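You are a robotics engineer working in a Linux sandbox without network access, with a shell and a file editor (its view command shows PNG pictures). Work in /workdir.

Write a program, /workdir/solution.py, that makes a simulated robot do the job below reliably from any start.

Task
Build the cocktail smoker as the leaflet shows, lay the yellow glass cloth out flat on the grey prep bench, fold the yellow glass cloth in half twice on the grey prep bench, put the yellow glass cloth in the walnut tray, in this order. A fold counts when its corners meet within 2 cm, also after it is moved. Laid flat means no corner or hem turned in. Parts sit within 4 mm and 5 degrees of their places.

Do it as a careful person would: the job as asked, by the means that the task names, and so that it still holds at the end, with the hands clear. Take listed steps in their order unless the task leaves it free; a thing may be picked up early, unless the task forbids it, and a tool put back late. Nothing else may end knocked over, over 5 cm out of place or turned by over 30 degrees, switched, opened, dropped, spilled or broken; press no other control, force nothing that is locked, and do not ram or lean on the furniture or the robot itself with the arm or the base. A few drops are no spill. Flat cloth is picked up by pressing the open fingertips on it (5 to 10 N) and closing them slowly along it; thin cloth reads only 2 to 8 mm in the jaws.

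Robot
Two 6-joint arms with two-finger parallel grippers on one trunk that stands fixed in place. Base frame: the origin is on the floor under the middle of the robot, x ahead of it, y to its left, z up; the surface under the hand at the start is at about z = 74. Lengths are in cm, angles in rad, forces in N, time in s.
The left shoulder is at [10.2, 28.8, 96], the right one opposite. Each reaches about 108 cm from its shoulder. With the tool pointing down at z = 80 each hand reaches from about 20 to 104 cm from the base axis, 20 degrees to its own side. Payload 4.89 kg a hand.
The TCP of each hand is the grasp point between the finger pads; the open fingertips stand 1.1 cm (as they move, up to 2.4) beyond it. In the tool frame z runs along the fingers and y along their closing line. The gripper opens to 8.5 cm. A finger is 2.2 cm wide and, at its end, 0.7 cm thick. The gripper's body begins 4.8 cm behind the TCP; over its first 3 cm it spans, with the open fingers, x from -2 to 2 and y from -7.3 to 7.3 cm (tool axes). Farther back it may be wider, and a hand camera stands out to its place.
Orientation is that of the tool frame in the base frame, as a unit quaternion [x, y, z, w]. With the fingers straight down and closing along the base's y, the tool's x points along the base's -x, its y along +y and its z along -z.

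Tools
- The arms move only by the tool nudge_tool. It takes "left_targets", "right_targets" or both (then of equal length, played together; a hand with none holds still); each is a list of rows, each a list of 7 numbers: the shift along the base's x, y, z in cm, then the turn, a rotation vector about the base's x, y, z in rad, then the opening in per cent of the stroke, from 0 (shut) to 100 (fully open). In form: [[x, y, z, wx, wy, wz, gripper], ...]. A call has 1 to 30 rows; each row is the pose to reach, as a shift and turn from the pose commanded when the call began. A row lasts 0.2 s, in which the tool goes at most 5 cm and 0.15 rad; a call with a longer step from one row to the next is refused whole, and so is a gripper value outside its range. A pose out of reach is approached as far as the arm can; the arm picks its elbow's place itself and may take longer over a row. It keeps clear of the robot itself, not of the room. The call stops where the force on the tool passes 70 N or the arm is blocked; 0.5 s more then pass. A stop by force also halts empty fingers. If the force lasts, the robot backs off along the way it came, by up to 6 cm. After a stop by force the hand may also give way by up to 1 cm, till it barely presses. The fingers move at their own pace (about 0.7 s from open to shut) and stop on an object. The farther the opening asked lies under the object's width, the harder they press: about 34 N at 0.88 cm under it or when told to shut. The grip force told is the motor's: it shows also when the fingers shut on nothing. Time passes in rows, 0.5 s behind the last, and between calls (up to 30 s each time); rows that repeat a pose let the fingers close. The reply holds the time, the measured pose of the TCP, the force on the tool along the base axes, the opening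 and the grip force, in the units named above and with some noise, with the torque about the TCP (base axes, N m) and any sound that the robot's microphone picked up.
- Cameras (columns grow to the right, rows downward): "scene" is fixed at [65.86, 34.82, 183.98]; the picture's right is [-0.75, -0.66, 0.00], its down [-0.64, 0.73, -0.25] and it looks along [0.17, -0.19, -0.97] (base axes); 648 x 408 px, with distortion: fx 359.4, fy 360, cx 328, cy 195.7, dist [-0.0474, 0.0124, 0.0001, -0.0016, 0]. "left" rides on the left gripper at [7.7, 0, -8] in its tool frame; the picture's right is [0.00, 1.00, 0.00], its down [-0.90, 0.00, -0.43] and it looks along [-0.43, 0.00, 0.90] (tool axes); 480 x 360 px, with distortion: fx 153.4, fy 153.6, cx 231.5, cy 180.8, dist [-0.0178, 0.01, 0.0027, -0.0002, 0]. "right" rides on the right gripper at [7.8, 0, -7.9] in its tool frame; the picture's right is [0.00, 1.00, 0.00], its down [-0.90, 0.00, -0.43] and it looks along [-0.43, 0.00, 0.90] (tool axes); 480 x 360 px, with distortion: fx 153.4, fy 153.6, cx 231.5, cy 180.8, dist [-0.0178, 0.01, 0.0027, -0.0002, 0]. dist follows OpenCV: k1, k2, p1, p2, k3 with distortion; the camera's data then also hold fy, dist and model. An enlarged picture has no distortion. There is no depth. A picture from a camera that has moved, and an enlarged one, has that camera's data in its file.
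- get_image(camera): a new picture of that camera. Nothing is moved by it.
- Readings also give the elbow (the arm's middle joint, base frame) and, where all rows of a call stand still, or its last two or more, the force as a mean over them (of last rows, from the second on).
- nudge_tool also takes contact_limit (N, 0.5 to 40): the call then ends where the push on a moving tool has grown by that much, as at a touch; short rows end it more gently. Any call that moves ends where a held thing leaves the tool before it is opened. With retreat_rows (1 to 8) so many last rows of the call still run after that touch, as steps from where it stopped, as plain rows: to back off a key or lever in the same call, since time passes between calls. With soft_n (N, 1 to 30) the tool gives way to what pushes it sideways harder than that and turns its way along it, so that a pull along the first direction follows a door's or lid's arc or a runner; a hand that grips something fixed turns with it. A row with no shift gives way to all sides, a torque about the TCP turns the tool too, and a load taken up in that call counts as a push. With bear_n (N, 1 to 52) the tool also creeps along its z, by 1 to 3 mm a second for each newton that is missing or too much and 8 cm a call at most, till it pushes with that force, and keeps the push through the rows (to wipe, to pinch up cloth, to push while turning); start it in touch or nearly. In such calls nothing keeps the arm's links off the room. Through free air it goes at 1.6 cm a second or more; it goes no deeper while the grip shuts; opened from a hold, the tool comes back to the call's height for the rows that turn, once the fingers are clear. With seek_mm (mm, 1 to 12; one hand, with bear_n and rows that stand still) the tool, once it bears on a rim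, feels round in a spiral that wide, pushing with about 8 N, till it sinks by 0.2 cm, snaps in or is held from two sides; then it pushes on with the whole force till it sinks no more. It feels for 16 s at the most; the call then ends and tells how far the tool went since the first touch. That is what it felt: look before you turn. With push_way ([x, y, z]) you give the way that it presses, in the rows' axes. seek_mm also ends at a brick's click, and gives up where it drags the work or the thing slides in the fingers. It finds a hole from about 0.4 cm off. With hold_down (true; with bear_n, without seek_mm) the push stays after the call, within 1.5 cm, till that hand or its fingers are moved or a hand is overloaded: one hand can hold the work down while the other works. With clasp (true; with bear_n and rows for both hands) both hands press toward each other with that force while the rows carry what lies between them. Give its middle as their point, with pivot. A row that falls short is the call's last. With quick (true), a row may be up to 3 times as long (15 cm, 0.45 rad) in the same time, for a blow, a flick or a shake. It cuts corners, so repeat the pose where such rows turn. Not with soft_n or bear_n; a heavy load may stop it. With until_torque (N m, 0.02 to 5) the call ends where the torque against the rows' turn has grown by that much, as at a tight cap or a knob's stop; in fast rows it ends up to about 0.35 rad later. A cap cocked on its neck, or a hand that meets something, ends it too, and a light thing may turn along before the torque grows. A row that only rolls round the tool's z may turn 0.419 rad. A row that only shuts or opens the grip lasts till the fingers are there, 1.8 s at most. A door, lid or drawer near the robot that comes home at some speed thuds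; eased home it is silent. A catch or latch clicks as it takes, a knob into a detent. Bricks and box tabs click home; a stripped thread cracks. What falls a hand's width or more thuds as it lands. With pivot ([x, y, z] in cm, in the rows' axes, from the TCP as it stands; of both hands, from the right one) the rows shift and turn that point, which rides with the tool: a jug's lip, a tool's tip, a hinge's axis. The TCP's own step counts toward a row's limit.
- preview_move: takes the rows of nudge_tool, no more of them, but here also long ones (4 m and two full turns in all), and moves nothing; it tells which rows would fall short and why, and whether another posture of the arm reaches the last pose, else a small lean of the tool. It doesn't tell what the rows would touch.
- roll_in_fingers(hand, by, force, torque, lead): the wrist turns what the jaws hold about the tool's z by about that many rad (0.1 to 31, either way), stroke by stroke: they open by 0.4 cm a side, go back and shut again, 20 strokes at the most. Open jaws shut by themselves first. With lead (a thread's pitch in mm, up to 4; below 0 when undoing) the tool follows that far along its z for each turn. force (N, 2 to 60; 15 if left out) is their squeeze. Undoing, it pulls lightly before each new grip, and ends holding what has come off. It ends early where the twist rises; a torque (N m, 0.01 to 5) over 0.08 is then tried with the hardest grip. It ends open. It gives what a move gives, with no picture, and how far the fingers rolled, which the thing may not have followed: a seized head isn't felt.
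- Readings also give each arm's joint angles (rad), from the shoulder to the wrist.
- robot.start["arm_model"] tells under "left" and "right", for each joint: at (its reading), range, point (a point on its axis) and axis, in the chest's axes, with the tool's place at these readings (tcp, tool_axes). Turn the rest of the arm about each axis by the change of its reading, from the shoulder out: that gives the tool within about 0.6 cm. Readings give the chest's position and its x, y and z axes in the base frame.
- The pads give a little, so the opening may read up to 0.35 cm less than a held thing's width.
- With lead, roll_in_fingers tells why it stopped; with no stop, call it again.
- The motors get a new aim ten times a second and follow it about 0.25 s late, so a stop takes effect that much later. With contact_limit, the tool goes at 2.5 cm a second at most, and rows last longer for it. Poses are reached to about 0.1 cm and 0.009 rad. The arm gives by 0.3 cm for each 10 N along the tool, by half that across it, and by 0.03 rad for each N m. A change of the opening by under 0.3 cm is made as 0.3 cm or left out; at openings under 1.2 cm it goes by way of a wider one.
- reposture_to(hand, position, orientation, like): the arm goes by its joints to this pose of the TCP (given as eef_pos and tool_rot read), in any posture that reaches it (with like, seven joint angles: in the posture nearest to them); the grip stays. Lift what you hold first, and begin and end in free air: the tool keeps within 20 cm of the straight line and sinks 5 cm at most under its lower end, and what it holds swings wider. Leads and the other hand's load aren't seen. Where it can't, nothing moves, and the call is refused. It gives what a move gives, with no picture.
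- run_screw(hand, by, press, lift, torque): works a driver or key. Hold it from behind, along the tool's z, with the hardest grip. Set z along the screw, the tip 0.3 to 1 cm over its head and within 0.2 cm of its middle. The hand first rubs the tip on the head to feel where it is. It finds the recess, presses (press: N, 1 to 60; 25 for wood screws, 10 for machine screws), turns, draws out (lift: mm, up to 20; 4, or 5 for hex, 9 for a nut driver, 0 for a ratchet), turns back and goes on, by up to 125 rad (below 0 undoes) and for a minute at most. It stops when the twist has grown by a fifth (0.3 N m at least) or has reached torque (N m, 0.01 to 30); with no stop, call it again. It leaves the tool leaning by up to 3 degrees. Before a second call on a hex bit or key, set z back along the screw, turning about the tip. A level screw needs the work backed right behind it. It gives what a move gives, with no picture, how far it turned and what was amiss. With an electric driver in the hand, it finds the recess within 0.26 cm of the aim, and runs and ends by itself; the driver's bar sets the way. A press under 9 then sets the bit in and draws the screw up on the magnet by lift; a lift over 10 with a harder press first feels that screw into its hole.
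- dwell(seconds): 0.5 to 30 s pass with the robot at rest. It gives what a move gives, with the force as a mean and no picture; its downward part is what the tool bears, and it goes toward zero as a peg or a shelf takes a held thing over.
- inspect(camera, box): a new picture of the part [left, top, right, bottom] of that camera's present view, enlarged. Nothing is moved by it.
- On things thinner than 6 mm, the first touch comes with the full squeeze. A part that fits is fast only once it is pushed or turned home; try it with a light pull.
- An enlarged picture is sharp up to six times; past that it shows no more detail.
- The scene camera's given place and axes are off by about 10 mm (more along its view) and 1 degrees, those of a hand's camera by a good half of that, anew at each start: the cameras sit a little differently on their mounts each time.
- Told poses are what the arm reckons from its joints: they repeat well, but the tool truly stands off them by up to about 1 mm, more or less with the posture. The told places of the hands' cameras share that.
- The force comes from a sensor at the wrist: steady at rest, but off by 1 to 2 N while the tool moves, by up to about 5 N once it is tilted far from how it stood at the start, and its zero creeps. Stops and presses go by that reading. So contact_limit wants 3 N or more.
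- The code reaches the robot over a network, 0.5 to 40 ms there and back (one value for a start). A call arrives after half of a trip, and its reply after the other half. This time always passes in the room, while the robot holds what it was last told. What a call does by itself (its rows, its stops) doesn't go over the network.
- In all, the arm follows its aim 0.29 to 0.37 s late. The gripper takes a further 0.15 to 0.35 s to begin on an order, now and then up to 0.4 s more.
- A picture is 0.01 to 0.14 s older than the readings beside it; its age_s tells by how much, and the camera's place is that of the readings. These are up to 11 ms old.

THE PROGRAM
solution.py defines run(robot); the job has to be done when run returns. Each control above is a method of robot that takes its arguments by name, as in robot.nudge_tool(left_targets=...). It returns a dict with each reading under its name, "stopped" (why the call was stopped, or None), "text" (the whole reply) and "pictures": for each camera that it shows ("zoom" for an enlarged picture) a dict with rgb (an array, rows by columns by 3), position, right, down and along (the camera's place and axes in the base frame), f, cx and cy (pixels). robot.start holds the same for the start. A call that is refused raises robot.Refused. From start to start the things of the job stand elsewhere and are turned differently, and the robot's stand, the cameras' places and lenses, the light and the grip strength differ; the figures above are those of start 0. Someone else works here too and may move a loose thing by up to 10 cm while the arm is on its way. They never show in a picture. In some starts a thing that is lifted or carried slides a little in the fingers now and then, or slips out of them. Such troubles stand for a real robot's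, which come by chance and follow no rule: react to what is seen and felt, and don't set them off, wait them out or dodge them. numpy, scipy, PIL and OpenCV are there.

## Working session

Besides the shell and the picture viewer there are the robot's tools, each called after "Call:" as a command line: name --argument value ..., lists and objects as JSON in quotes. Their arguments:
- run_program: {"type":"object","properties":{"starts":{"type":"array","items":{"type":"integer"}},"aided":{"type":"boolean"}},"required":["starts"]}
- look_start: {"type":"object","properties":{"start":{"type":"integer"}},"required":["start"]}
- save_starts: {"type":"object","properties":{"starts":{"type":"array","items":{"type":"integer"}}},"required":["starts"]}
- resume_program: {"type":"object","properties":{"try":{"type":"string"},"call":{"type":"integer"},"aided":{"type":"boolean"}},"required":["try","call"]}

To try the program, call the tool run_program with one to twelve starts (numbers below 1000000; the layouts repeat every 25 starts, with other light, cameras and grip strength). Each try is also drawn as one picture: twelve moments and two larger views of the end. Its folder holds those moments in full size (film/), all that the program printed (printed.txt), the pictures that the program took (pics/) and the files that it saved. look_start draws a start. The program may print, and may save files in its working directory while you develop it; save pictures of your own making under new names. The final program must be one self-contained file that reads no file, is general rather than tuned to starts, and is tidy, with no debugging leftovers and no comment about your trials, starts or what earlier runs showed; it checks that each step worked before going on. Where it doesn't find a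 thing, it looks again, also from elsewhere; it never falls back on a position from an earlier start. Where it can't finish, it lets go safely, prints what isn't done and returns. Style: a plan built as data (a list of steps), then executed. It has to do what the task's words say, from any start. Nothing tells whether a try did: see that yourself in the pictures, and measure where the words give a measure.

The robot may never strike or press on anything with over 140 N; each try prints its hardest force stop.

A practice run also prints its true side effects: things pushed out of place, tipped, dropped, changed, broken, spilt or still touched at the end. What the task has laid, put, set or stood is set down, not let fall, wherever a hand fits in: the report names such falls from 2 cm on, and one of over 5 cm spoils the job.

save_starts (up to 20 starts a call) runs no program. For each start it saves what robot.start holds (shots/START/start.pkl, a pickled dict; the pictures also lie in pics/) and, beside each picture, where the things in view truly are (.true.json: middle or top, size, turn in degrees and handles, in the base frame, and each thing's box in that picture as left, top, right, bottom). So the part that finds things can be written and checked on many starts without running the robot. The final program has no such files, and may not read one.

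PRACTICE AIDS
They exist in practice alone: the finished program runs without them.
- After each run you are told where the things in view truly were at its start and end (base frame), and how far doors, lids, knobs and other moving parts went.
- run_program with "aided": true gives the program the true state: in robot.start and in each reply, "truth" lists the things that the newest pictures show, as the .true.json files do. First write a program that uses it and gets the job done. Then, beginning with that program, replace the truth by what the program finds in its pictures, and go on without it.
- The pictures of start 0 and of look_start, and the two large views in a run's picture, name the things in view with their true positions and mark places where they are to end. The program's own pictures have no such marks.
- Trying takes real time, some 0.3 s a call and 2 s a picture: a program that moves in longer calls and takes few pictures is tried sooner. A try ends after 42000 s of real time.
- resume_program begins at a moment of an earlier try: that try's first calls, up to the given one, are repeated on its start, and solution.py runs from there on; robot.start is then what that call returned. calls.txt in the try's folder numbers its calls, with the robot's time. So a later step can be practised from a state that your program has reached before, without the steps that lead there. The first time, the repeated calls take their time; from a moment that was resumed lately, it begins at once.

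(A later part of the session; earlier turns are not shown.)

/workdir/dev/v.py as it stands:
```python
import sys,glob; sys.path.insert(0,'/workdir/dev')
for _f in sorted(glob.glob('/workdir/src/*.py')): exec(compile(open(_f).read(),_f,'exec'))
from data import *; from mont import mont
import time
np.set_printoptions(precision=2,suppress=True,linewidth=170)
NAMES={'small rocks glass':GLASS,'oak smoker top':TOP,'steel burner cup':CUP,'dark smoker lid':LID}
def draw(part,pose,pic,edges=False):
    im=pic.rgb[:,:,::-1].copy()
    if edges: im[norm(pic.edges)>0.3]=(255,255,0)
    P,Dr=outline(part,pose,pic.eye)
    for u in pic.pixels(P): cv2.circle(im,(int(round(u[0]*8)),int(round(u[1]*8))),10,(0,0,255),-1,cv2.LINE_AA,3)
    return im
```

```bash
cd /workdir; cat src/f_view.py src/h_plan.py
```

```text
# ---------------------------------------------------------------- seeing the cloth and the tray

CLOTH = vec(39.5, 27.3)
TRAY, TRAY_SEEN_AT = vec(31.0, 25.0), BENCH + 2
QUADRANTS = np.array([(1, 1), (-1, 1), (-1, -1), (1, -1)])


@dataclass(frozen=True)
class Box:
    """A rectangle on the bench; its long side, size[0], runs along its bearing."""
    middle: np.ndarray
    bearing: float
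    size: np.ndarray

    @property
    def axes(self):
        return np.array([heading(self.bearing), heading(self.bearing + np.pi / 2)])

    @property
    def corners(self):
        return self.middle + QUADRANTS * self.size / 2 @ self.axes

    def excess(self, points):
        """How far points lie outside the rectangle; below zero inside it."""
        return (np.abs((points - self.middle) @ self.axes.T) - self.size / 2).max(-1)


@dataclass(frozen=True)
class Corner:
    """A corner of an outline, the bearing into the cloth there, and how unlike a hemmed corner it is."""
    point: np.ndarray
    inward: float
    flaw: float


@dataclass(frozen=True)
class Outline:
    """The cloth's outline from above, as evenly spaced points in anticlockwise order."""
    rim: np.ndarray
    SPACING = 0.1

    @staticmethod
    def through(points):
        points = ndimage.gaussian_filter1d(points, 1.0, axis=0, mode="wrap")
        points = np.vstack([points, points[:1]])
        run = np.concatenate([[0], np.cumsum(norm(np.diff(points, axis=0)))])
        steps = np.arange(0, run[-1], Outline.SPACING)
        outline = Outline(np.column_stack([np.interp(steps, run, values) for values in points.T]))
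        return outline if outline.area > 0 else Outline(outline.rim[::-1])

    @cached_property
    def area(self):
        return np.cross(self.rim, np.roll(self.rim, -1, 0))[:, 2].sum() / 2

    @cached_property
    def box(self):
        """The rectangle along which most of the outline runs."""
        steps = np.roll(self.rim, -10, 0) - np.roll(self.rim, 10, 0)
        outward = bearing(steps.T) - np.pi / 2
        angle = np.angle(np.exp(4j * outward).sum()) / 4
        sides = np.round((outward - angle) / (np.pi / 2)) % 4
        normals = [heading(angle + side * np.pi / 2) for side in range(4)]
        reach = vec(*(np.median(self.rim[sides == side] @ normal) for side, normal in enumerate(normals)))
        size = reach[:2] + reach[2:]
        return Box(reach @ normals / 2 + BENCH * UP, wrap(angle + np.pi / 2 * size.argmax(), np.pi), np.sort(size)[::-1])

    @cached_property
    def misfit(self):
        """How far the outline strays from its box at the most, or stays away from a corner of it."""
        return max(np.abs(self.box.excess(self.rim)).max(), norm(self.box.corners[:, None] - self.rim).min(1).max())

    def bends(self):
        """For each sharp bend: where its straightened sides meet, their directions, and how crooked they are."""
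        count = len(self.rim)
        back, on = (np.roll(self.rim, steps, 0) - self.rim for steps in (25, -25))
        angles = np.arctan2(np.cross(on, back)[:, 2], (on * back).sum(1)) % (2 * np.pi)
        for i in np.flatnonzero((angles == ndimage.minimum_filter1d(angles, 30, mode="wrap")) & (angles < 2.3)):
            runs = [self.rim[(i + sign * np.arange(5, 33)) % count] for sign in (-1, 1)]
            middles = [run.mean(0) for run in runs]
            sides = [unit(np.linspace(-1, 1, len(run)) @ run) for run in runs]
            crooked = max(np.cross(run, side)[:, 2].std() for run, side in zip(runs, sides))
            sine = np.cross(*sides)[2]
            if sine < -0.5:
                yield middles[0] + sides[0] * np.cross(middles[1] - middles[0], sides[1])[2] / sine, sides, crooked


class TopView:
    """A picture redrawn as a map of one level over the bench."""
    CELL = 0.15
    X, Y = np.arange(48, 112, CELL), np.arange(-70, 70, CELL)

    def __init__(self, picture, z=BENCH + 0.2):
        self.grid = np.dstack([*np.meshgrid(self.X, self.Y, indexing="ij"), np.full((len(self.X), len(self.Y)), z)])
        self.seen = picture.shows(self.grid)
        self.light, self.red, self.yellow = np.moveaxis(sample(picture.shades, picture.pixels(self.grid)), 2, 0)
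        self.dye = self.yellow - 1.3 * self.red
        self.dye -= np.percentile(self.dye[self.seen], 45)
        self.cloth = (self.dye > 0.2) & self.seen

    def values(self, shade, points):
        return sample(shade, (points[..., [1, 0]] - vec(self.Y[0], self.X[0])) / self.CELL)

    @cached_property
    def corners(self):
        """The outline's bends, those first that look most like a hemmed corner which lies flat and free."""
        corners, steps = [], np.arange(0.5, 3.6, self.CELL)
        for point, sides, crooked in self.outline.bends() if self.outline else ():
            patch = point + steps[:, None, None] * sides[0] + steps[:, None] * sides[1]
            faded = np.median(self.dye[self.cloth]) - self.values(self.dye, patch).min()
            flaws = (abs(angle_between(*sides) - np.pi / 2) / 0.45, crooked / 0.06,
                     self.values(self.light, patch).std() / 0.03, faded / 0.25)
            corners.append(Corner(point, bearing(sum(sides)), sum(flaws)))
        return sorted(corners, key=lambda corner: corner.flaw)

    @cached_property
    def outline(self):
        """The outline of the largest yellow patch, if there is one of some size."""
        contours = cv2.findContours(self.cloth.astype(np.uint8), cv2.RETR_EXTERNAL, cv2.CHAIN_APPROX_NONE)[0]
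        columns, rows = max(contours, key=cv2.contourArea, default=np.zeros((1, 1, 2), int))[:, 0].T
        outline = Outline.through(at_height(self.grid[0, 0], BENCH) + self.CELL * np.column_stack([rows, columns, 0 * rows]))
        return outline if len(rows) > 200 and outline.area > 60 else None

    def far_end(self, guess, width):
        """The middle of the far end of a piece so wide, and the piece's bearing, if that end lies near a guess."""
        rim = self.outline.rim - guess if self.outline else np.zeros((0, 3))
        end = rim[(np.abs(rim[:, 1]) < 0.3 * width) & (np.abs(rim[:, 0]) < 5)]
        if len(end) * Outline.SPACING < 0.5 * width:
            return None
        slope, x = np.polyfit(end[:, 1], end[:, 0], 1)
        side = rim[(np.abs(rim[:, 1] - width / 2) < 4) & (np.abs(rim[:, 0] - x + 4.5) < 2.5)]
        if len(side) * Outline.SPACING < 3:
            return None
        y = np.median(side[:, 1] + slope * (side[:, 0] - x)) - width / 2
        return guess + vec(x + slope * y, y, 0), -slope

    def free_strip(self, y):
        """The bench's near edge, and the span of y round that one in which nothing but the cloth lies."""
        red, yellow = (shade - np.median(shade[self.seen & ~self.cloth]) for shade in (self.red, self.yellow))
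        wooden = (red > 0.07) & (yellow < 2.5 * red) & self.seen
        taken = ndimage.binary_opening(wooden & ~ndimage.binary_dilation(self.cloth, iterations=12), iterations=2)
        band = np.abs(self.Y - y) < 12
        floor = taken[:, band].sum(1) > 0.5 * self.seen[:, band].sum(1)
        edge = self.X[floor & (self.X < 70)].max(initial=55)
        blocked = self.Y[taken[(self.X > edge + 3) & (self.X < edge + CLOTH[0] + 3)].sum(0) > 6]
        return edge, blocked[blocked < y].max(initial=y - 25), blocked[blocked > y].min(initial=y + 25)

    def tray(self, edge):
        """The tray's box, if a walnut patch of its size shows beyond the bench's near edge; the cloth may hide some."""
        step, on_bench = 2, self.seen & (self.X > edge + 0.5)[:, None]
        bare = on_bench & ~self.cloth & (self.light > np.percentile(self.light[on_bench & ~self.cloth], 65))
        red, yellow = (shade - np.median(shade[bare]) for shade in (self.red, self.yellow))
        walnut = (red > 0.09) & (red < 0.55) & (yellow > 0) & (yellow < red + 0.1)
        walnut = np.where(ndimage.binary_dilation(self.cloth, iterations=3), 0.7, walnut) * on_bench
        walnut = walnut[::step, ::step].astype(np.float32)
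        offsets = np.dstack([*np.mgrid[-80:81, -80:81], np.zeros((161, 161))]) * step * self.CELL
        fits = []
        for angle in np.radians(np.arange(-90, 90, 3)):
            outside = Box(0, angle, TRAY).excess(offsets)
            on, off = np.clip(-outside, 0, 1), np.clip(outside, 0, 1) * (outside < 2.5)
            response = cv2.filter2D(walnut, -1, on / on.sum() - off / off.sum(), borderType=cv2.BORDER_CONSTANT)
            fits.append((response.max(), angle, self.grid[::step, ::step].reshape(-1, 3)[response.argmax()]))
        likeness, angle, middle = max(fits, key=lambda entry: entry[0])
        return Box(at_height(middle, BENCH), angle, TRAY) if likeness > 0.55 else None


# ---------------------------------------------------------------- the plan

@dataclass(frozen=True)
class Step:
    """A step of the job. Where the cloth gets rumpled in it, the job goes on from the step named by back_to."""
    name: str
    action: Callable
    arguments: tuple = ()
    back_to: str = ""


def make_plan(smoker, cloth):
    flat = "lay the cloth out flat"
    return [
        Step("take the right hand out of the way", cloth.park, (RIGHT,)),
        Step("find the smoker's parts", smoker.survey),
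        Step("stand the glass in the slate's ring", smoker.add, (Fitting(GLASS, RING, 0, 5.72, 5.0, 1.2),)),
        Step("set the oak top on the glass", smoker.add, (Fitting(TOP, GLASS, 6.7, 4.2, 3.2, 0.95),)),
        Step("put the burner cup in the oak top", smoker.add, (Fitting(CUP, TOP, 2.6, 3.15, 2.15, 0.85),)),
        Step("put the lid on the burner cup", smoker.add, (Fitting(LID, CUP, 1.6, 4.47, 1.2, 0.8),)),
        Step("find room for the cloth", cloth.choose_place),
        Step(flat, cloth.lay_flat),
        Step("fold the cloth in half", cloth.fold, (FIRST_FOLD,), back_to=flat),
        Step("fold the cloth in half again", cloth.fold, (SECOND_FOLD,), back_to=flat),
        Step("put the cloth in the tray", cloth.put_away, back_to=flat),
    ]


def run(robot):
    arms = Arms(robot)
    smoker = Smoker(arms)
    cloth = Cloth(arms, smoker)
    plan = make_plan(smoker, cloth)
    names = [step.name for step in plan]
    done, fresh_starts = 0, 3
    while done < len(plan):
        step = plan[done]
        try:
            step.action(*step.arguments)
            done += 1
        except (Trouble, robot.Refused) as trouble:
            print(f"Couldn't {step.name}: {trouble}.")
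            if not (free_hands(robot, smoker, cloth) and isinstance(trouble, Rumpled) and step.back_to and fresh_starts):
                print("Not done:", "; ".join(names[done:]))
                return
            done, fresh_starts = names.index(step.back_to), fresh_starts - 1
    free_hands(robot, smoker, cloth)
    print("The job is done.")


def free_hands(robot, smoker, cloth):
    """Sets down what is held and takes both hands clear; tells whether that worked."""
    try:
        smoker.put_back()
        cloth.put_down()
        return True
    except (Trouble, robot.Refused) as trouble:
        print(f"Couldn't clear the hands: {trouble}.")
        return False
```

```bash
cd /workdir; cat src/g_cloth.py
```

```text
# ---------------------------------------------------------------- handling the cloth

TIP = finger_length(0.5)
SIDE = {LEFT: 1, RIGHT: -1}
PARKED = {LEFT: Aim(vec(62, 42, 104)), RIGHT: Aim(vec(58, -36, 104))}
HEAP_PINCH, FLAT_PINCH, PINCH_INSET = 3.8, 4.4, 1.1
FACE_OPENING, FACE_PITCH, FACE_INSET, DROOP = 6.6, 1.1, 2.2, 3.4
HEM_OVERHANG, CORNER_OVERHANG, EDGE_GAP = 2.7, 3.7, 0.5
PACKET = CLOTH / 2
# Ways of a held corner, from the middle of the cloth's place; on the high one the cloth hangs free first
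LOW_TRAIL = ((-7, -19, 31), (0, -30, 16))
HIGH_TRAIL = ((-3, -2, 40), (-3, 8, 50), (-3, 4, 40), (-3, -6, 22), (-3, -25, 13))
# How far behind its end, and how high, the held hem goes while the flat cloth is laid down
LAYING_WAY = ((30, 33.3), (28.8, 24.5), (23.8, 20.3), (15, 13.3), (6.3, 5.8), (0, 0.8))
# How far beyond the bench's edge, how high and how rolled the hands go while they draw the cloth over that edge
DRAWING_WAY = ((3, 41, 0.2), (-6, 41, 0), (-6, 6, 0), (4, 3, -0.3), (24, 1.7, -0.45))
# How far beyond the crease and how high, as shares of the flap's length, and how rolled the hands go in a fold;
# the crease of a single layer rolls into place from a slack flap, the stiffer one of two layers needs a taut flap
LIFTING_WAY = ((-0.48, 0.95, 0.45), (-0.33, 0.95, 0))
SLACK_ARC = ((0.5, 0.56, -0.3),)
TAUT_ARC = ((0.5, 0.78, -0.2), (0.83, 0.47, -0.4))


class Rumpled(Trouble):
    """The cloth has slipped from a hand or lost its shape."""

    def __init__(self):
        super().__init__("the cloth slipped or lost its shape")


def touching(hand, tip, yaw, lean=(0.0, 0.0, 0.0), level_jaws=False):
    """The aim that has the shut fingertips at tip."""
    aim = Aim(tip, yaw, lean)
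    return within_reach(hand, aim.moved(-TIP * aim.axes[:, 2]), TIP, 1.2, level_jaws)


def pitched(hand, tip, toward, pitch):
    """The aim for a grip on the cloth's faces, with the fingers pitched toward a bearing."""
    return touching(hand, tip, toward - SIDE[hand] * np.pi / 2, -pitch * heading(toward + np.pi / 2))


def reaches(hand, tip, yaw=0.0, level_jaws=False):
    try:
        return norm(touching(hand, tip, yaw, level_jaws=level_jaws).lean) <= 0.7
    except Trouble:
        return False


@dataclass(frozen=True)
class Bar:
    """The line between the fingertips of both hands, with its bearing from the right hand to the left. The left and
    the right hand are each twisted against that bearing, splayed with the wrist outward and rolled with it ahead."""
    middle: np.ndarray
    bearing: float
    length: float
    twist: np.ndarray
    splay: np.ndarray
    roll: np.ndarray

    @property
    def ahead(self):
        return heading(self.bearing + np.pi / 2)

    def tip(self, hand):
        return self.middle + SIDE[hand] * self.length / 2 * heading(self.bearing)

    def aims(self):
        aims = {}
        for hand, twist, splay, roll in zip(HANDS, self.twist, self.splay, self.roll):
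            upright = Aim(self.tip(hand), self.bearing + twist)
            axes = turn(-roll * heading(self.bearing)) @ turn(SIDE[hand] * splay * self.ahead) @ upright.axes
            aim = Aim.of(upright.tcp, axes, upright.yaw)
            aims[hand] = touching(hand, aim.tcp, aim.yaw, aim.lean)
        return aims

    def moved(self, shift):
        return replace(self, middle=self.middle + shift)

    def at(self, middle, roll):
        return replace(self, middle=middle, roll=np.full(2, roll))

    def drawn_in(self):
        """The bar, brought as much nearer to the robot as the hands need."""
        for shift in np.arange(0, 20, 0.5):
            bar = self.moved(vec(-shift, 0, 0))
            if all(reaches(hand, bar.tip(hand)) for hand in HANDS):
                break
        return bar

    def toward(self, other, steps):
        """The bars on the way to another."""
        return [replace(other, **{key: (1 - share) * getattr(self, key) + share * getattr(other, key)
                                  for key in ("middle", "bearing", "length", "splay", "roll")})
                for share in np.arange(1, steps + 1) / steps]


@dataclass(frozen=True)
class Fold:
    """A fold across a piece so long and wide. Before it, fingertips that far ahead of the piece's middle
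    spin the piece by an angle and draw it to the bench's edge. The hands that take it there are splayed so, go
    through an arc and let go off the mark by allowance, for the flap's fall and the bulge of an earlier crease."""
    size: np.ndarray
    lead: float
    spin: float
    splay: np.ndarray
    arc: tuple
    allowance: np.ndarray


FIRST_FOLD = Fold(CLOTH, 14, 0, vec(-0.1, 0.1), SLACK_ARC, vec(-0.35, 0, 0))
SECOND_FOLD = Fold(vec(CLOTH[1], CLOTH[0] / 2), 0, -np.pi / 2, vec(0.1, 0.15), TAUT_ARC, vec(-0.5, 0.3, 0))


class Cloth:
    """Lays the cloth flat, folds it and puts it away."""

    def __init__(self, arms, smoker):
        self.arms, self.smoker = arms, smoker
        self.edge = self.room = self.stack = self.place = self.lane = self.view = None

    # Seeing

    def park(self, hand):
        self.arms.grip[hand] = STROKE
        self.arms.travel(hand, PARKED[hand])

    def view_from(self, hand, x, y, z=BENCH + 0.2):
        """The map of a level that the hand's camera gives from high above a place."""
        self.arms.grip[hand] = STROKE
        self.arms.travel(hand, within_reach(hand, Aim(vec(x, y, BENCH + 30))))
        return TopView(self.arms.zoom(hand, (70, 0, 400, 250)).mounted(self.arms.mount[hand]), z)

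    def look(self, x=78):
        """The cloth's outline, seen from above where it was last and else from elsewhere."""
        self.park(RIGHT)
        last = self.view.outline.box.middle[1] if self.view else 8
        for place in ((x, np.clip(last, 2, 30)), (78, -5), (78, 25), (78, 45)):
            view = self.view_from(LEFT, *place)
            if view.outline:
                self.view = view
                return view.outline
        raise Trouble("the cloth wasn't found")

    def choose_place(self):
        """Finds where there is room for the flat cloth, between the tray and the smoker."""
        y, stack = self.look().box.middle[1], self.smoker.poses[RING].foot
        self.edge, low, high = TopView(self.arms.overview(LEFT)).free_strip(y)
        self.stack, self.room = stack, vec(low, min(high, stack[1] - SLATE_RADIUS) if stack[1] > y else high)
        self.place = Box(vec(self.edge + CLOTH[0] / 2 + 2.5, self.free_y(10, CLOTH[1] / 2 + 3.5), BENCH), 0, CLOTH)
        self.lane = self.free_y(min(5, stack[1] - 31), CLOTH[1] / 2 + 2)

    def free_y(self, wish, margin):
        """The y nearest to a wish that keeps a margin to the things on both sides, as far as there is room."""
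        spare = max(0, np.ptp(self.room) / 2 - margin)
        return np.clip(wish, self.room.mean() - spare, self.room.mean() + spare)

    def find_tray(self):
        for place in ((76, -28), (82, -10), (78, -48)):
            tray = self.view_from(RIGHT, *place, TRAY_SEEN_AT).tray(self.edge)
            if tray:
                return tray
        raise Trouble("the tray wasn't found")

    # Gripping and dragging

    def come_down(self, hand, aim, opening):
        """Brings the fingertips just above an aim on the bench; where they meet something higher, they rise again."""
        self.arms.grip[hand] = opening
        above = within_reach(hand, aim.moved(4.5 * UP), TIP, spare=0.3)
        self.arms.travel(hand, above)
        if self.arms.feel(hand, aim, 0.5, 6) > 1.2:
            self.arms.move(hand, above)
            raise Rumpled

    def holds(self, hand):
        return self.arms.grip[hand] == 0 and 0.1 < self.arms.opening[hand] < 1.6

    def carry(self, way, pace=2.0, **options):
        """Moves the hands, which hold the cloth, through bars or {hand: aim}."""
        way = [goal.aims() if isinstance(goal, Bar) else goal for goal in way]
        stopped = self.arms.follow(way, pace=pace, **options)
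        if (stopped and "contact_limit" not in options) or not all(self.holds(hand) for hand in way[0]):
            raise Rumpled

    def stretch(self, bar, pace, force):
        """Parts the hands toward a longer bar till the hem between them is taut; gives the length that they reach."""
        self.carry([bar], pace=pace, contact_limit=force)
        return norm(self.arms.aim[LEFT].point(TIP * UP) - self.arms.aim[RIGHT].point(TIP * UP))

    def let_go(self, shifts, opening):
        """Opens the jaws, draws each hand off the cloth by its shift and raises it."""
        arms = self.arms
        arms.play({hand: [(arms.aim[hand], opening)] * 4 for hand in shifts})
        arms.follow([{hand: within_reach(hand, arms.aim[hand].moved(shift + height * UP), TIP, 0.3)
                      for hand, shift in shifts.items()} for height in (1.5, 8)], pace=1.5)
        for hand in sorted(shifts, reverse=True):
            arms.move(hand, within_reach(hand, arms.aim[hand].raised_to(CLEAR_HEIGHT), TIP, 0.3))

    def put_down(self):
        """Clears the empty hands away and trails what is still held out on the bench."""
        arms = self.arms
        holder = next((hand for hand in HANDS if self.holds(hand)), None)
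        for hand in HANDS:
            if hand != holder:
                if arms.grip[hand] < STROKE - 0.5:
                    self.let_go({hand: -3 * arms.aim[hand].axes[:, 2]}, max(3, arms.opening[hand]))
                self.park(hand)
        if holder:
            way = [touching(holder, self.place.middle + shift, 0) for shift in ((2, 0, 41), (6, 0, 25), (-12, 0, 1))]
            arms.move(holder, within_reach(holder, arms.aim[holder].raised_to(BENCH + 30), TIP, 0.3), *way, pace=3)
            self.let_go({holder: np.zeros(3)}, 3)
            self.park(holder)

    def drag(self, hand, aim, opening, way, force):
        """Sets the fingertips on the cloth at an aim and drags it through a way of (shift, spin)."""
        arms = self.arms
        self.park(LEFT if hand == RIGHT else RIGHT)
        self.come_down(hand, aim.moved(1.5 * UP), opening)
        arms.feel(hand, aim.moved(-UP), 0.5, 3)
        first = arms.aim[hand]
        aims = [first] * 2
        for shift, spin in way:
            last, goal = aims[-1], replace(first.moved(shift), yaw=first.yaw + spin)
            count = 1 + int(max(norm(goal.tcp - last.tcp) / 0.8, abs(goal.yaw - last.yaw) / 0.1))
            aims += [last.toward(goal, (i + 1) / count) for i in range(count)]
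        arms.press({hand: aims}, force, [opening] * len(aims))
        arms.move(hand, within_reach(hand, arms.aim[hand].moved(6 * UP), TIP, 0.3))

    def shove(self, box, middle, spin, lead):
        """Moves the whole piece by two open fingertips; it is spun where it has room on all sides."""
        way = [(middle - box.middle, spin)]
        if abs(spin) > 0.3:
            radius = norm(box.size) / 2 + 1
            pivot = vec(self.edge + radius, self.free_y(box.middle[1], radius), BENCH) - box.middle
            way = [(pivot, 0), (pivot, spin)] + way
        point = box.middle - lead * box.axes[0]
        way = [(shift + (turn(angle * UP) - np.eye(3)) @ (point - box.middle), angle) for shift, angle in way]
        yaw = wrap(box.bearing + (0 if lead else np.pi / 2) + spin / 2, np.pi) - spin / 2
        self.drag(LEFT, Aim(at_height(point, BENCH + finger_length(STROKE)), yaw), STROKE, way, 4)

    def inspect_piece(self, size, slack):
        """The box of the cloth, which has to be a rectangle of this size."""
        box = self.look(self.edge + 10).box
        if np.abs(box.size - size).max() > slack:
            raise Rumpled
        return box

    def overhang(self):
        """How far the cloth is seen to jut over the bench's edge."""
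        return self.edge - self.view.outline.rim[:, 0].min()

    def draw_in(self):
        """Draws what juts over the edge, where it droops out of sight, onto the bench; gives the whole outline."""
        for _ in range(4):
            if self.overhang() < -0.2:
                break
            box = self.view.outline.box
            self.shove(box, box.middle + vec(5, 0, 0), 0, 0)
            self.look()
        return self.view.outline

    def bring_to_edge(self, size, turned, overhang, y, spin, lead=0):
        """Shoves the piece, which has to be spun by about that angle, till it lies so turned and juts over the edge.
        Gives the box that it would fill if it didn't droop."""
        for _ in range(4):
            box = self.draw_in().box
            spin += wrap(turned - box.bearing - spin, np.pi)
            self.shove(box, vec(self.edge - overhang + Box(0, turned, box.size).corners[:, 0].max(), y, BENCH), spin, lead)
            seen, spin = self.inspect_piece(size, size[0] / 6), 0
            if self.overhang() > 1.2 and abs(seen.bearing - turned) * size[1] < 1.1 and abs(seen.middle[1] - y) < 2.5:
                return Box(seen.middle + (seen.size[0] - box.size[0]) / 2 * seen.axes[0], seen.bearing, box.size)
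        raise Rumpled

    def take_by_faces(self, aims, overhang):
        """Takes what juts over the bench's edge: the lower finger rises under it, then stays while the jaws shut.
        Where a hand gets nothing, both withdraw. Tells whether the cloth is held."""
        arms = self.arms

        def opened(opening, back=0.0, height=0.0):
            return {hand: aim.moved(opening / 2 * aim.axes[:, 1] * np.sign(aim.axes[2, 1]) + vec(-back, 0, height)
                                    + (TIP - finger_length(opening)) * aim.axes[:, 2]) for hand, aim in aims.items()}

        outside = [opened(FACE_OPENING, overhang + 1.5, height) for height in (7, -DROOP)]
        for hand, aim in outside[0].items():
            arms.grip[hand] = FACE_OPENING
            arms.travel(hand, replace(aim.moved(14 * UP), lean=0.3 * aim.lean))
        arms.follow(outside, pace=3)
        if arms.follow([opened(FACE_OPENING, 0, -DROOP), opened(FACE_OPENING)], pace=0.5, contact_limit=8):
            self.edge -= 0.3
        else:
            openings = [*np.arange(FACE_OPENING, 1.1, -0.6), 0, 0, 0, 0]
            arms.play({hand: [(opened(opening)[hand], opening) for opening in openings] for hand in aims})
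            if all(self.holds(hand) for hand in aims):
                return True
            arms.jaws(2, *aims)
        arms.follow([{hand: arms.aim[hand].moved(vec(-overhang - 1.5, 0, height)) for hand in aims} for height in (0, 10)])
        return False

    # Laying flat

    def take_corner(self, hand, corners, opening):
        """Pinches the first corner within reach, along the hem that leads from it to the other hand.
        Tells whether it is held."""
        arms = self.arms
        for corner in corners:
            hem, yaw = corner.inward - SIDE[hand] * np.pi / 4, wrap(corner.inward + SIDE[hand] * np.pi / 4)
            tip = at_height(corner.point + (opening / 2 + 0.2) * heading(hem) + PINCH_INSET * heading(yaw), BENCH)
            yaw = yaw if abs(yaw) < 2.3 else wrap(yaw, np.pi)
            if reaches(hand, tip, yaw, level_jaws=True):
                break
        else:
            return False
        shy = 0.5 * (norm(level(self.stack - tip)) < 19) * np.sign(heading(yaw) @ (tip - self.stack))
        aim = touching(hand, tip, yaw, shy * heading(yaw + np.pi / 2), level_jaws=True)
        self.come_down(hand, aim.moved((0.2 + 1.1 * np.sin(norm(aim.lean))) * UP), opening)
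        openings = [opening, *np.arange(opening, 1.25, -1.1), 1.2, 0]
        arms.press({hand: [arms.aim[hand]] * len(openings)}, 7, openings)
        arms.move(hand, aim.moved(3 * UP), pace=2, rest=2)
        return self.holds(hand)

    def take_two_corners(self):
        """Takes one corner, trails the cloth from it and takes with the other hand a corner whose hem leads there."""
        arms, middle = self.arms, self.place.middle

        def doubt(corner):
            line = arms.aim[RIGHT].tcp - corner.point
            astray = abs(abs(wrap(corner.inward - bearing(line))) - np.pi / 4)
            return corner.flaw + 4 * max(0, astray - 0.35) + 0.2 * max(0, 27 - norm(line))

        self.park(LEFT)
        if not self.take_corner(RIGHT, self.view.corners, HEAP_PINCH):
            raise Rumpled
        for trail, yaw, most_doubt in ((LOW_TRAIL, 0, 1.7), (HIGH_TRAIL, 0, 2.2), (HIGH_TRAIL, -1.5, np.inf)):
            self.park(LEFT)
            way = [touching(RIGHT, middle + shift, yaw, vec(0.3, 0, 0)) for shift in trail]
            self.carry([{RIGHT: aim} for aim in (arms.aim[RIGHT].moved(5 * UP), *way)], pace=3)
            view = self.view_from(LEFT, middle[0] - 4, middle[1] + 2)
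            least_y = max(way[-1].tcp[1] + 15, self.room[0] + 1)
            corners = [corner for corner in view.corners if corner.point[1] > least_y and doubt(corner) < most_doubt]
            if self.take_corner(LEFT, sorted(corners, key=doubt), FLAT_PINCH):
                return
        raise Rumpled

    def spread(self):
        """Takes two corners, stretches the hem between them and lays the cloth down from it."""
        arms = self.arms
        self.take_two_corners()
        bar = Bar(vec(self.edge + 15, self.place.middle[1] - 6, BENCH + 30), np.pi / 2, 17,
                  np.full(2, -np.pi / 2), vec(0.3, 0.3), vec(0, 0))
        self.carry([bar], pace=3)
        bar = replace(bar, length=self.stretch(replace(bar, length=CLOTH[0] - 4), 0.32, 3.5) - 1)
        end = Bar(self.place.middle + vec(0, CLOTH[1] / 2 - 1.5, 0), 0, bar.length + 0.5, bar.twist, vec(0, 0), vec(0, -0.55))
        way = [end.moved(vec(0, -behind, height)).drawn_in() for behind, height in LAYING_WAY]
        self.carry([bar, *bar.toward(replace(way[0], length=bar.length), 10)], pace=2.5)
        self.carry(way[1:], pace=1.5)
        # Opening while they bear down and part, the jaws draw their pleats out
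        openings = vec(0, 0, 1.2, 2.3, 3.4, 4.5, 5.4)
        arms.press({hand: [arms.aim[hand].moved(vec(0.37 * SIDE[hand] * opening, 0, 0)) for opening in openings]
                    for hand in HANDS}, 4, openings)
        self.let_go({hand: -3 * arms.aim[hand].axes[:, 2] for hand in HANDS}, openings[-1])

    def draw_over_edge(self, bar):
        """Hangs the cloth, held by a short hem, before the bench and draws it up over the edge, which strokes it flat."""
        y = self.lane
        way = [bar.at(vec(self.edge + ahead, y, BENCH + height), roll) for ahead, height, roll in DRAWING_WAY]
        self.carry([bar.at(vec(self.edge + 5, y, BENCH + 20), 0.5), *way], pace=3)
        self.let_go({hand: vec(1, 0, 0) for hand in HANDS}, 2.5)
        length, rest = finger_length(STROKE), vec(15, 0, 0)
        end = within_reach(LEFT, Aim(vec(self.edge + 35, y, BENCH + length)), length, 0.3, level_jaws=True)
        self.drag(LEFT, end.moved(-rest), STROKE, [(rest, 0)], 4)

    def turn_over(self):
        self.draw_over_edge(self.take_near_end(FIRST_FOLD)[1])
        self.look()
        return self.draw_in()

    def lay_flat(self):
        """Spreads the cloth and turns it over twice, till it is a whole rectangle."""
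        for _ in range(10):
            try:
                self.look()
                if self.draw_in().area < 0.8 * CLOTH.prod():
                    self.spread()
                    continue
                self.turn_over()
                outline = self.turn_over()
                if outline.misfit < 1 and outline.area > 0.98 * CLOTH.prod():
                    return
            except Rumpled:
                self.put_down()
        raise Trouble("the cloth doesn't lie flat")

    # Folding

    def take_near_end(self, fold):
        """Brings the piece's near end over the edge and takes it at both sides; gives its box and the hands' bar."""
        for spin in (fold.spin, 0, 0):
            box = self.bring_to_edge(fold.size, 0, HEM_OVERHANG, self.lane, spin, fold.lead)
            bar = Bar(vec(self.edge - EDGE_GAP, box.corners[1:3, 1].mean(), BENCH + 0.1), np.pi / 2,
                      box.size[1] - 2 * FACE_INSET, vec(-np.pi, 0), fold.splay, np.full(2, FACE_PITCH))
            if self.take_by_faces(bar.aims(), HEM_OVERHANG):
                self.carry([bar.at(bar.middle + 2.5 * UP, 1.0)])
                return box, bar
            self.look(self.edge + 10)
        raise Rumpled

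    def fold(self, fold):
        """Lifts the near end, which draws the far one within reach, and turns it over onto that."""
        box, bar = self.take_near_end(fold)
        half = fold.size[0] / 2
        depth = bar.middle[0] - box.corners[1:3, 0].mean()
        flap = half - depth
        crease = vec(self.edge + 23.4 - half, bar.middle[1], BENCH)
        way = [bar.at(crease + flap * vec(ahead, 0, height), roll) for ahead, height, roll in LIFTING_WAY]
        self.carry(way, pace=1.8)
        length = self.stretch(replace(way[-1], length=bar.length + 2.4), 0.12, 3) - 0.1
        guess = crease + vec(half, 0, 0)
        far = TopView(self.arms.close_up(LEFT, guess, 20)).far_end(guess, box.size[1])
        if not far:
            raise Rumpled
        onward = heading(far[1])
        crease = far[0] - half * onward + fold.allowance
        bar = replace(bar, bearing=bar.bearing + far[1] + box.bearing, length=length)
        way = [bar.at(crease + flap * (ahead * onward + height * UP), roll) for ahead, height, roll in fold.arc]
        self.carry([*way, bar.at(crease + flap * onward + 1.7 * UP, -0.45)], pace=1.5)
        self.let_go({hand: onward for hand in HANDS}, 2.5)
        self.inspect_piece(vec(fold.size[1], half), 1.8)

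    # Putting away

    def take_open_corner(self):
        """Turns the packet's four loose corners over the edge and takes them; gives the tips' place."""
        slant = bearing(PACKET)
        for spin in (-np.pi / 2 - slant, 0, 0):
            box = self.bring_to_edge(PACKET, -slant, CORNER_OVERHANG, self.free_y(0, 14), spin)
            tip = vec(self.edge - EDGE_GAP, min(box.corners, key=lambda corner: corner[0])[1], BENCH + 0.1)
            self.park(LEFT)
            if self.take_by_faces({RIGHT: pitched(RIGHT, tip, 0, FACE_PITCH)}, CORNER_OVERHANG):
                return tip
            self.look(self.edge + 10)
        raise Rumpled

    def put_away(self):
        """Lifts the packet by its loose corners and trails it along its diagonal into the tray."""
        arms, hang = self.arms, norm(PACKET) - CORNER_OVERHANG
        tray = self.find_tray()
        tip = self.take_open_corner()
        self.carry([{RIGHT: pitched(RIGHT, tip + vec(ahead, 0, height), 0, pitch)}
                    for ahead, height, pitch in ((0, 3, 1), (5, 12, 0.5), (12, hang + 7, 0))])
        self.carry([{RIGHT: pitched(RIGHT, tray.middle + vec(6, -6, hang + 7), 0, 0)}], pace=2.5)
        tray = TopView(arms.plain(RIGHT), TRAY_SEEN_AT).tray(self.edge) or tray
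        toward = tray.bearing + bearing(PACKET)
        end = tray.middle + (norm(PACKET) / 2 - hang) * heading(toward) + 0.6 * UP
        way = [{RIGHT: pitched(RIGHT, end + behind * heading(toward) + height * UP, toward, pitch)}
               for behind, height, pitch in ((hang + 7, hang + 6, 0), (hang + 7, hang + 2.5, 0), (hang - 2, hang - 2, 0),
                                             (hang / 2 - 1, hang / 2 - 0.5, 0.3), (0, 1.5, 0.55))]
        self.carry(way, pace=1.5)
        self.let_go({RIGHT: -heading(toward)}, 2.5)
        outline = self.view_from(RIGHT, *tray.middle[:2], BENCH + 1).outline
        if not outline or tray.excess(outline.rim).max() > 0 or np.abs(outline.box.size - PACKET - 0.5).max() > 2:
            raise Rumpled
```

```bash
cd /workdir; cat dev/b.sh dev/dbg.py dev/r4.py dev/dbg2.py dev/r17.py dev/r11.py; cat dev/tv.py dev/mont.py
```

```text
#!/bin/bash
cat /workdir/src/[a-x]*.py /workdir/dev/dbg.py "$@" > /workdir/solution.py; python3 -m py_compile /workdir/solution.py


import time, traceback, pickle
np.set_printoptions(precision=2, suppress=True, linewidth=170)
class Spy:
    def __init__(s, robot):
        s.robot=robot; s.start=robot.start; s.Refused=robot.Refused; s.truth={}; s.t0=time.time(); s.time=0; s.n=0; s.last=None; s.see(robot.start)
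        s.log=open('log.txt','w')
    def see(s,r):
        for x in r.get('truth') or []: s.truth[x['name']]=x
        s.time=r.get('time',s.time); s.last=r
        return r
    def __getattr__(s,name):
        def f(**kw):
            r=s.see(getattr(s.robot,name)(**kw))
            if name not in('get_image','inspect','preview_move'): s.n+=1
            if r.get('stopped') and 'as much as was asked' not in r['stopped']: log('   STOP',r['stopped'][:150])
            if 'sound' in r or 'thud' in r.get('text',''): log('   SOUND',[l for l in r['text'].split('\n') if 'sound' in l or 'thud' in l])
            return r
        return f
SPY=None
def log(*a): print(f"[{SPY.time:4.0f} #{SPY.n}]",*a,file=SPY.log,flush=True)
TRUE={'glass':'small rocks glass','oak top':'oak smoker top','burner cup':'steel burner cup','lid':'dark smoker lid',"slate's ring":'serving slate'}
def note(tag,part,pose,*more):
    x=SPY.truth.get(TRUE[part.name]); m=pose.at(part.height/2)
    t=f" err {m-np.array(x['centre'])} tilt {x['tilt']}" if x and tag!='lowered' else ''
    log(f"{tag:8s}{part.name:12s} {m} t{np.degrees(pose.tilt):.0f} s{pose.support:.2f}{t}",*[np.round(v,2) for v in more])
FITS=(Fitting(GLASS,RING,0,5.72,5.0,1.2),Fitting(TOP,GLASS,6.7,4.2,3.2,0.95),Fitting(CUP,TOP,2.6,3.15,2.15,0.85),Fitting(LID,CUP,1.6,4.47,1.2,0.8))
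def stack_errors():
    t=SPY.truth; b=np.array(t['serving slate']['centre'])
    return ' '.join(f"{np.array(t[TRUE[f.part.name]]['centre'])-b}/{t[TRUE[f.part.name]]['tilt']}" for f in FITS)
import os
START=int(os.getcwd().split('start')[-1]); NPIC=[0]
def corners_true():
    c=SPY.truth['yellow glass cloth']; return np.array(c['own_corners']),c['lies_open']
def gaps():
    C,_=corners_true(); return [round(float(norm(C[i]-C[j])),1) for i,j in ((0,1),(2,3),(0,3),(1,2),(0,2),(1,3))]
def trace(tag,*a):
    if tag in('pinched','lifted','turned','laid','eased','packet'):
        SPY.get_image(camera='scene'); C,o=corners_true(); a=(*a,C.tolist(),o)
    log(tag,*[np.round(x,2) if isinstance(x,(float,np.ndarray)) else x for x in a])
def show(v):
    o=v.outline
    C,op=corners_true()
    if o is None: return log('no outline')
    log(f'look area {o.area:.0f} box {o.box.middle[:2]} {o.box.bearing:.2f} {o.box.size}',[(c.point[:2].round(1).tolist(),round(float(c.flaw),2)) for c in v.corners[:4]],'TRUE',C.tolist(),op,gaps())

def begin(robot):
    global SPY
    robot=SPY=Spy(robot)
    arms=Arms(robot); smoker=Smoker(arms); cloth=Cloth(arms,smoker); f=f'/workdir/dev/state_{START}.pkl'
    if (robot.start['time']>1 or P.get('quick')) and os.path.exists(f):
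        arms.mount[LEFT],cloth.edge,cloth.room,cloth.stack,m=pickle.load(open(f,'rb')); cloth.place=Box(m,0,CLOTH); cloth.lane=cloth.free_y(min(5,cloth.stack[1]-31),CLOTH[1]/2+2); return cloth
    arms.travel(RIGHT,PARKED[RIGHT])
    robot.get_image(camera='scene'); slate=vec(*SPY.truth['serving slate']['centre'])
    smoker.true_camera(Pose(at_height(slate,75.4),UP))
    cloth.choose_place()
    try: pickle.dump((arms.mount[LEFT],cloth.edge,cloth.room,cloth.stack,cloth.place.middle),open(f,'wb'))
    except Exception as e: log(e)
    return cloth
def rel(pairs):
    C,_=corners_true(); return ' '.join(str(np.round(C[i]-C[j],1)) for i,j in pairs)
def links(hand,aim):
    sg=SIDE[hand]; B=ARM_BASE[hand]; z=aim.axes[:,2]
    W3=aim.tcp-24.2*z; w=W3-B
    u=heading(bearing(w)+sg*np.arcsin(13.3/norm(w[:2]))); s=-sg*np.cross(UP,u)
    a5=unit(np.cross(z,np.cross(UP,u))); W2=W3-10*a5; W1=W2-13.3*s
    d=W1-B; r=min(norm(d),81.69); al=np.arctan2(d[2],d@u)+np.arccos((42.5**2+r*r-39.2**2)/(2*42.5*r))
    E=B+42.5*(np.cos(al)*u+np.sin(al)*UP)
    P=aim.point
    return {'upper':(B+13.8*s,E+13.8*s,5.4),'elbow':(E+16*s,E,6.2),'fore':(E+.7*s,W1+.7*s,4.2),'w1':(W1-2*s,W2,4.2),'w2':(W2-3*a5,W3,4.2),
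            'w3':(W3-3*z,aim.tcp-11*z,4.2),'grip':(P(vec(0,-4.5,-7)),P(vec(0,4.5,-7)),2.5),'cam':(P(vec(0,0,-9)),P(vec(7.7,0,-9)),2.8),'fing':(P(vec(0,0,-5)),P(vec(0,0,1)),1.4)}
T=np.linspace(0,1,25)[:,None]
def gap(aims):
    L,R=(links(h,aims[h]) for h in HANDS)
    return min((round(float(norm((a+T*(b-a))[:,None]-(c+T*(d-c))).min()-r-q),1),k,m) for k,(a,b,r) in L.items() for m,(c,d,q) in R.items())
def stackgap(aims,xy):
    out=[]
    for h in aims:
        for k,(a,b,r) in links(h,aims[h]).items():
            p=a+T*(b-a); out.append((round(float((distance_to_cylinder(p,Pose(vec(*xy,74),UP),4.8,14.4)-r).min()),1),h,k))
    return min(out)

_play=Arms.play
def play(self,rows,**o):
    n=max(map(len,rows.values())); g=[];k=[]
    sl=SPY.truth.get('serving slate')
    for i in list(range(0,n,2))+[n-1]:
        a={h:rows[h][i][0] if h in rows else self.aim[h] for h in HANDS}
        g.append(gap(a))
        if sl and CHECK[0]: k.append(stackgap(a,sl['centre'][:2]))
    if min(g)[0]<3.5: log('   ARMGAP',min(g))
    if k and min(k)[0]<3: log('   STACKGAP',min(k))
    return _play(self,rows,**o)
Arms.play=play
CHECK=[0]

import json
P=json.load(open('/workdir/dev/par.json'))
def R4():
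    SPY.get_image(camera='scene'); return rel([(1,0),(2,0),(3,0)])+' '+str(gaps())
def hook(cls,name,after=None,before=None):
    f=getattr(cls,name)
    def g(self,*a,**k):
        if before: before(self,*a,**k)
        try: r=f(self,*a,**k)
        except (Rumpled,Trouble) as e: log('RAISE',name,repr(e)); raise
        if after: after(self,r,*a,**k)
        return r
    setattr(cls,name,g)
def cshow(s,r,*a,**k):
    o=r.outline
    if o is None: return log('look: no outline')
    t=(corners_true()[0].tolist(),corners_true()[1]) if 'yellow glass cloth' in SPY.truth else ''
    log(f'look area {o.area:.0f} box {o.box.middle[:2]} {o.box.bearing:.2f} {o.box.size} m{o.misfit:.2f}',[(c.point[:2].round(1).tolist(),round(float(c.flaw),1)) for c in r.corners[:4]],'TRUE',t)
hook(Cloth,'view_from',cshow)
hook(Cloth,'choose_place',lambda s,r,*a:log('PLACE',s.edge,s.room,s.place.middle))
def pinched(s,r,h,c,o):
    if s.arms.grip[h]: return log('PINCH',h,'9.9')
    t=''
    if AIDED():
        SPY.get_image(camera='scene'); d=norm(corners_true()[0]-s.arms.aim[h].point(TIP*UP)); t=f"c{d.argmin()}@{d.min():.1f}"
    log('PINCH',h,s.arms.opening[h],t,s.arms.aim[h].tcp)
hook(Cloth,'take_corner',pinched)
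hook(Cloth,'spread',lambda s,r:log('SPREAD'))
hook(Cloth,'draw_in',lambda s,r:log('AREA',round(r.area)) if r.area>600 or r.misfit>2 else 0)
hook(Cloth,'put_down',before=lambda s:log('PUTDOWN',s.arms.opening))
def quality(s):
    o=s.view.outline; t=''
    if AIDED():
        C,op=corners_true(); d=[norm(C[i]-C[j]) for i,j in ((0,1),(2,3),(0,3),(1,2),(0,2),(1,3))]
        t=f"{np.round(np.array(d)-[39.5,39.5,27.3,27.3,48,48],1)} z{(C[:,2]-74.1).round(1)}"
    return f"{o.area:.0f} m{o.misfit:.2f} {t}"
hook(Cloth,'turn_over',lambda s,r:log('TURNED',quality(s)))
hook(Cloth,'shove',before=lambda s,b,m,spin,l:log('SHOVE',(m-b.middle)[:2],round(spin,2)))
hook(Cloth,'lay_flat',lambda s,r:log('FLAT',quality(s)))
hook(Cloth,'find_tray',lambda s,r:log('TRAY',r.middle[:2],round(r.bearing,2),*([SPY.truth['walnut tray']['centre'],SPY.truth['walnut tray']['yaw']+90] if 'walnut tray' in SPY.truth else [])))
AIDED=lambda:'yellow glass cloth' in SPY.truth
hook(Cloth,'take_by_faces',lambda s,r,aims,o:log('FACES',r,[s.arms.opening[h] for h in aims],R4() if AIDED() and P.get('verbose') else ''))
def layers():
    C,_=corners_true(); return ' '.join(str(np.round(C[i]-C[3],1)[:2]) for i in (2,1,0))+f" z{C[[3,2,1,0],2].argsort()}"
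def edge_hook(s,r,*a,**k):
    t=''
    if AIDED():
        C,_=corners_true(); t=C[np.argsort(C[:,0])].round(1).tolist()
    log('EDGE',np.round(s.edge-np.sort(r.corners[:,0])[:2],1),round(s.edge-s.view.outline.rim[:,0].min(),1),r.corners[:,:2].round(1).tolist(),t)
hook(Cloth,'bring_to_edge',edge_hook)
def folded(s,r,f):
    t=(rel([(1,0),(2,3)]) if f.lead else layers()) if AIDED() else ''
    log('FOLD',t,max(gaps()) if AIDED() and not f.lead else '',s.view.outline.box.size)
hook(Cloth,'fold',folded)
hook(Cloth,'put_away',lambda s,r:log('STOWED',*((layers(),max(gaps())) if AIDED() else ())))
_fe=TopView.far_end
def fe(s,g,w):
    r=_fe(s,g,w); log('far',g[:2],r,corners_true()[0].tolist() if AIDED() else ''); return r
TopView.far_end=fe
for _k in ('HEAP_PINCH','FLAT_PINCH','PINCH_INSET','FLOP'):
    if _k in P: globals()[_k]=P[_k][START%len(P[_k])] if isinstance(P[_k],list) else P[_k]
if 'arc2' in P: SECOND_FOLD=replace(SECOND_FOLD,arc=P['arc2'])
FOLDS=(FIRST_FOLD,SECOND_FOLD)
_run=run
def added(s,r,f): log('ADDED',f.part.name)
hook(Smoker,'add',added)
hook(Smoker,'pick',lambda s,r,f,p:log('PICK',f.part.name,r is not None))
def built(s):
    SPY.get_image(camera='scene'); log('SMOKER',stack_errors() if AIDED() else ''); CHECK[0]=1
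hook(Cloth,'choose_place',lambda s,r:pickle.dump((s.arms.mount[LEFT],s.edge,s.room,s.stack,s.place.middle),open(f'/workdir/dev/state_{START}.pkl','wb')),built)
def run(robot):
    global SPY
    robot=SPY=Spy(robot)
    try: _run(robot)
    except Exception as e: print('CRASH',repr(e)); log(traceback.format_exc())
def run(robot):
    try:
        cloth=begin(robot); CHECK[0]=1
        steps=[cloth.lay_flat,lambda:cloth.fold(FOLDS[0]),lambda:cloth.fold(FOLDS[1]),cloth.put_away]
        if P.get('first',0): cloth.look()
        for s in steps[P.get('first',0):P.get('last',4)]: s()
    except Exception as e: print('TROUBLE',repr(e)); log(traceback.format_exc())
import os
exec(open('/workdir/dev/t9.py').read().split("if __name__")[0])
def top(f,half=float(os.environ.get("HALF",26)),scale=float(os.environ.get("SC",1)),mount=None):
    p=load(f); v=TopView(p); o=v.outline
    c=o.box.middle if o else vec(80,0,74); k=7*scale; n=int(2*half*k)
    g=np.dstack([*np.meshgrid(c[0]+half-np.arange(n)/k,c[1]+half-np.arange(n)/k,indexing='ij'),np.full((n,n),74.2)])
    im=np.ascontiguousarray(sample(p.rgb,p.pixels(g))[:,:,::-1])
    uv=lambda P:(int((c[1]+half-P[1])*k),int((c[0]+half-P[0])*k))
    if o:
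        for P in o.rim[::2]: cv2.circle(im,uv(P),0,(0,0,255),-1)
        for q in v.corners[:5]:
            cv2.line(im,uv(q.point),uv(q.point+3*heading(q.inward)),(255,0,0),1); cv2.putText(im,f'{q.flaw:.2f}',uv(q.point),0,0.45,(255,255,255),1)
    return im
def looks(run):
    out=[]
    for f in sorted(glob.glob(f'/workdir/runs/{run}/pics/*_zoom.json')):
        j=json.load(open(f))
        if 200<j['f']<240 and j['position'][2]>105: out.append(f[:-5]+'.png')
    return out
if __name__=='__main__':
    fs=[]
    for a in sys.argv[2:]:
        r,*idx=a.split(':'); L=looks(r); fs+=[L[int(i)] for i in idx[0].split(',')] if idx else L
    mont([top(f) for f in fs],int(sys.argv[1]),'/workdir/view/a.png',labels=[f.split('/')[-3][4:]+' '+f.split('/')[-1][:3] for f in fs])
import sys, cv2, numpy as np
def mont(ims, cols, out, scale=1.0, labels=None):
    ims=[cv2.imread(i) if isinstance(i,str) else i for i in ims]
    ims=[cv2.resize(i,None,fx=scale,fy=scale,interpolation=cv2.INTER_AREA if scale<1 else cv2.INTER_CUBIC) for i in ims]
    h=max(i.shape[0] for i in ims); w=max(i.shape[1] for i in ims)
    rows=(len(ims)+cols-1)//cols
    M=np.zeros((rows*h,cols*w,3),np.uint8)
    for k,i in enumerate(ims):
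        if i.ndim==2: i=cv2.cvtColor(i,cv2.COLOR_GRAY2BGR)
        r,c=divmod(k,cols); M[r*h:r*h+i.shape[0],c*w:c*w+i.shape[1]]=i
        if labels: cv2.putText(M,str(labels[k]),(c*w+4,r*h+16),0,0.55,(0,255,0),2)
    cv2.imwrite(out,M)
if __name__=='__main__':
    out=sys.argv[1]; cols=int(sys.argv[2]); sc=float(sys.argv[3]); fs=sys.argv[4:]
    mont(fs,cols,out,sc,[f.split('/')[-1][:-4] for f in fs])
```

```bash
cd /workdir; cat runs/074_start1020/printed.txt; cat runs/074_start1020/calls.txt | cut -c1-160 | tail -30; ls runs/074_start1020/pics | grep png | tail -40; cat dev/t9.py | head -30
```

```text
Couldn't stand the glass in the slate's ring: the left camera can't get near [110.  75.  77.].
Not done: stand the glass in the slate's ring; set the oak top on the glass; put the burner cup in the oak top; put the lid on the burner cup; find room for the cloth; lay the cloth out flat; fold the cloth in half; fold the cloth in half again; put the cloth in the tray
41 67.3 s nudge_tool
42 69.4 s nudge_tool
43 72.1 s nudge_tool
44 72.1 s inspect
45 76.0 s nudge_tool
46 76.0 s inspect
47 79.5 s nudge_tool
48 79.5 s inspect
49 79.5 s inspect
50 79.5 s inspect
51 79.6 s inspect
52 79.6 s inspect
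53 79.6 s inspect
54 79.6 s get_image
55 82.7 s nudge_tool
56 82.7 s inspect
57 82.8 s inspect
58 82.8 s inspect
59 82.8 s inspect
60 82.8 s inspect
61 82.8 s inspect
62 82.9 s get_image
63 91.2 s nudge_tool
64 91.2 s inspect
65 95.1 s nudge_tool
66 95.1 s inspect
67 100.1 s nudge_tool
68 100.1 s inspect
69 104.2 s nudge_tool
70 105.9 s nudge_tool
008_zoom.png
009_zoom.png
010_zoom.png
011_zoom.png
012_left.png
014_zoom.png
015_zoom.png
016_zoom.png
017_zoom.png
018_zoom.png
019_zoom.png
020_left.png
023_zoom.png
025_zoom.png
028_zoom.png
030_zoom.png
033_zoom.png
036_zoom.png
038_zoom.png
042_zoom.png
044_zoom.png
052_zoom.png
055_zoom.png
057_zoom.png
058_zoom.png
059_zoom.png
060_zoom.png
061_zoom.png
062_zoom.png
063_left.png
066_zoom.png
067_zoom.png
068_zoom.png
069_zoom.png
070_zoom.png
071_zoom.png
072_left.png
075_zoom.png
077_zoom.png
080_zoom.png
exec(open('/workdir/dev/v.py').read())
import json
def load(f):
    j=json.load(open(f[:-4]+'.json')); j['rgb']=cv2.imread(f)[:,:,::-1]; return Picture.of(j)
if __name__=='__main__':
  from lay import things
  ims=[]
  for s in range(0,25):
    p=load(f'/workdir/shots/{s}/pics/000_right.png'); T=things(s)
    v=TopView(p); o=v.outline(); t=TopView(p,76).tray(57.3+5*(s==9)); tt=T['cloth tray']
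    print(s,p.eye,'tray',(t.middle[:2]-tt['top'][:2],round(np.degrees(t.bearing)-tt['yaw']-90)) if t else None, o and round(o.area), o and [(c.point[:2].round(1).tolist(),round(c.flaw,2)) for c in o.corners][:3], np.round(v.free_strip(T['yellow glass cloth']['centre'][1]),1))
```

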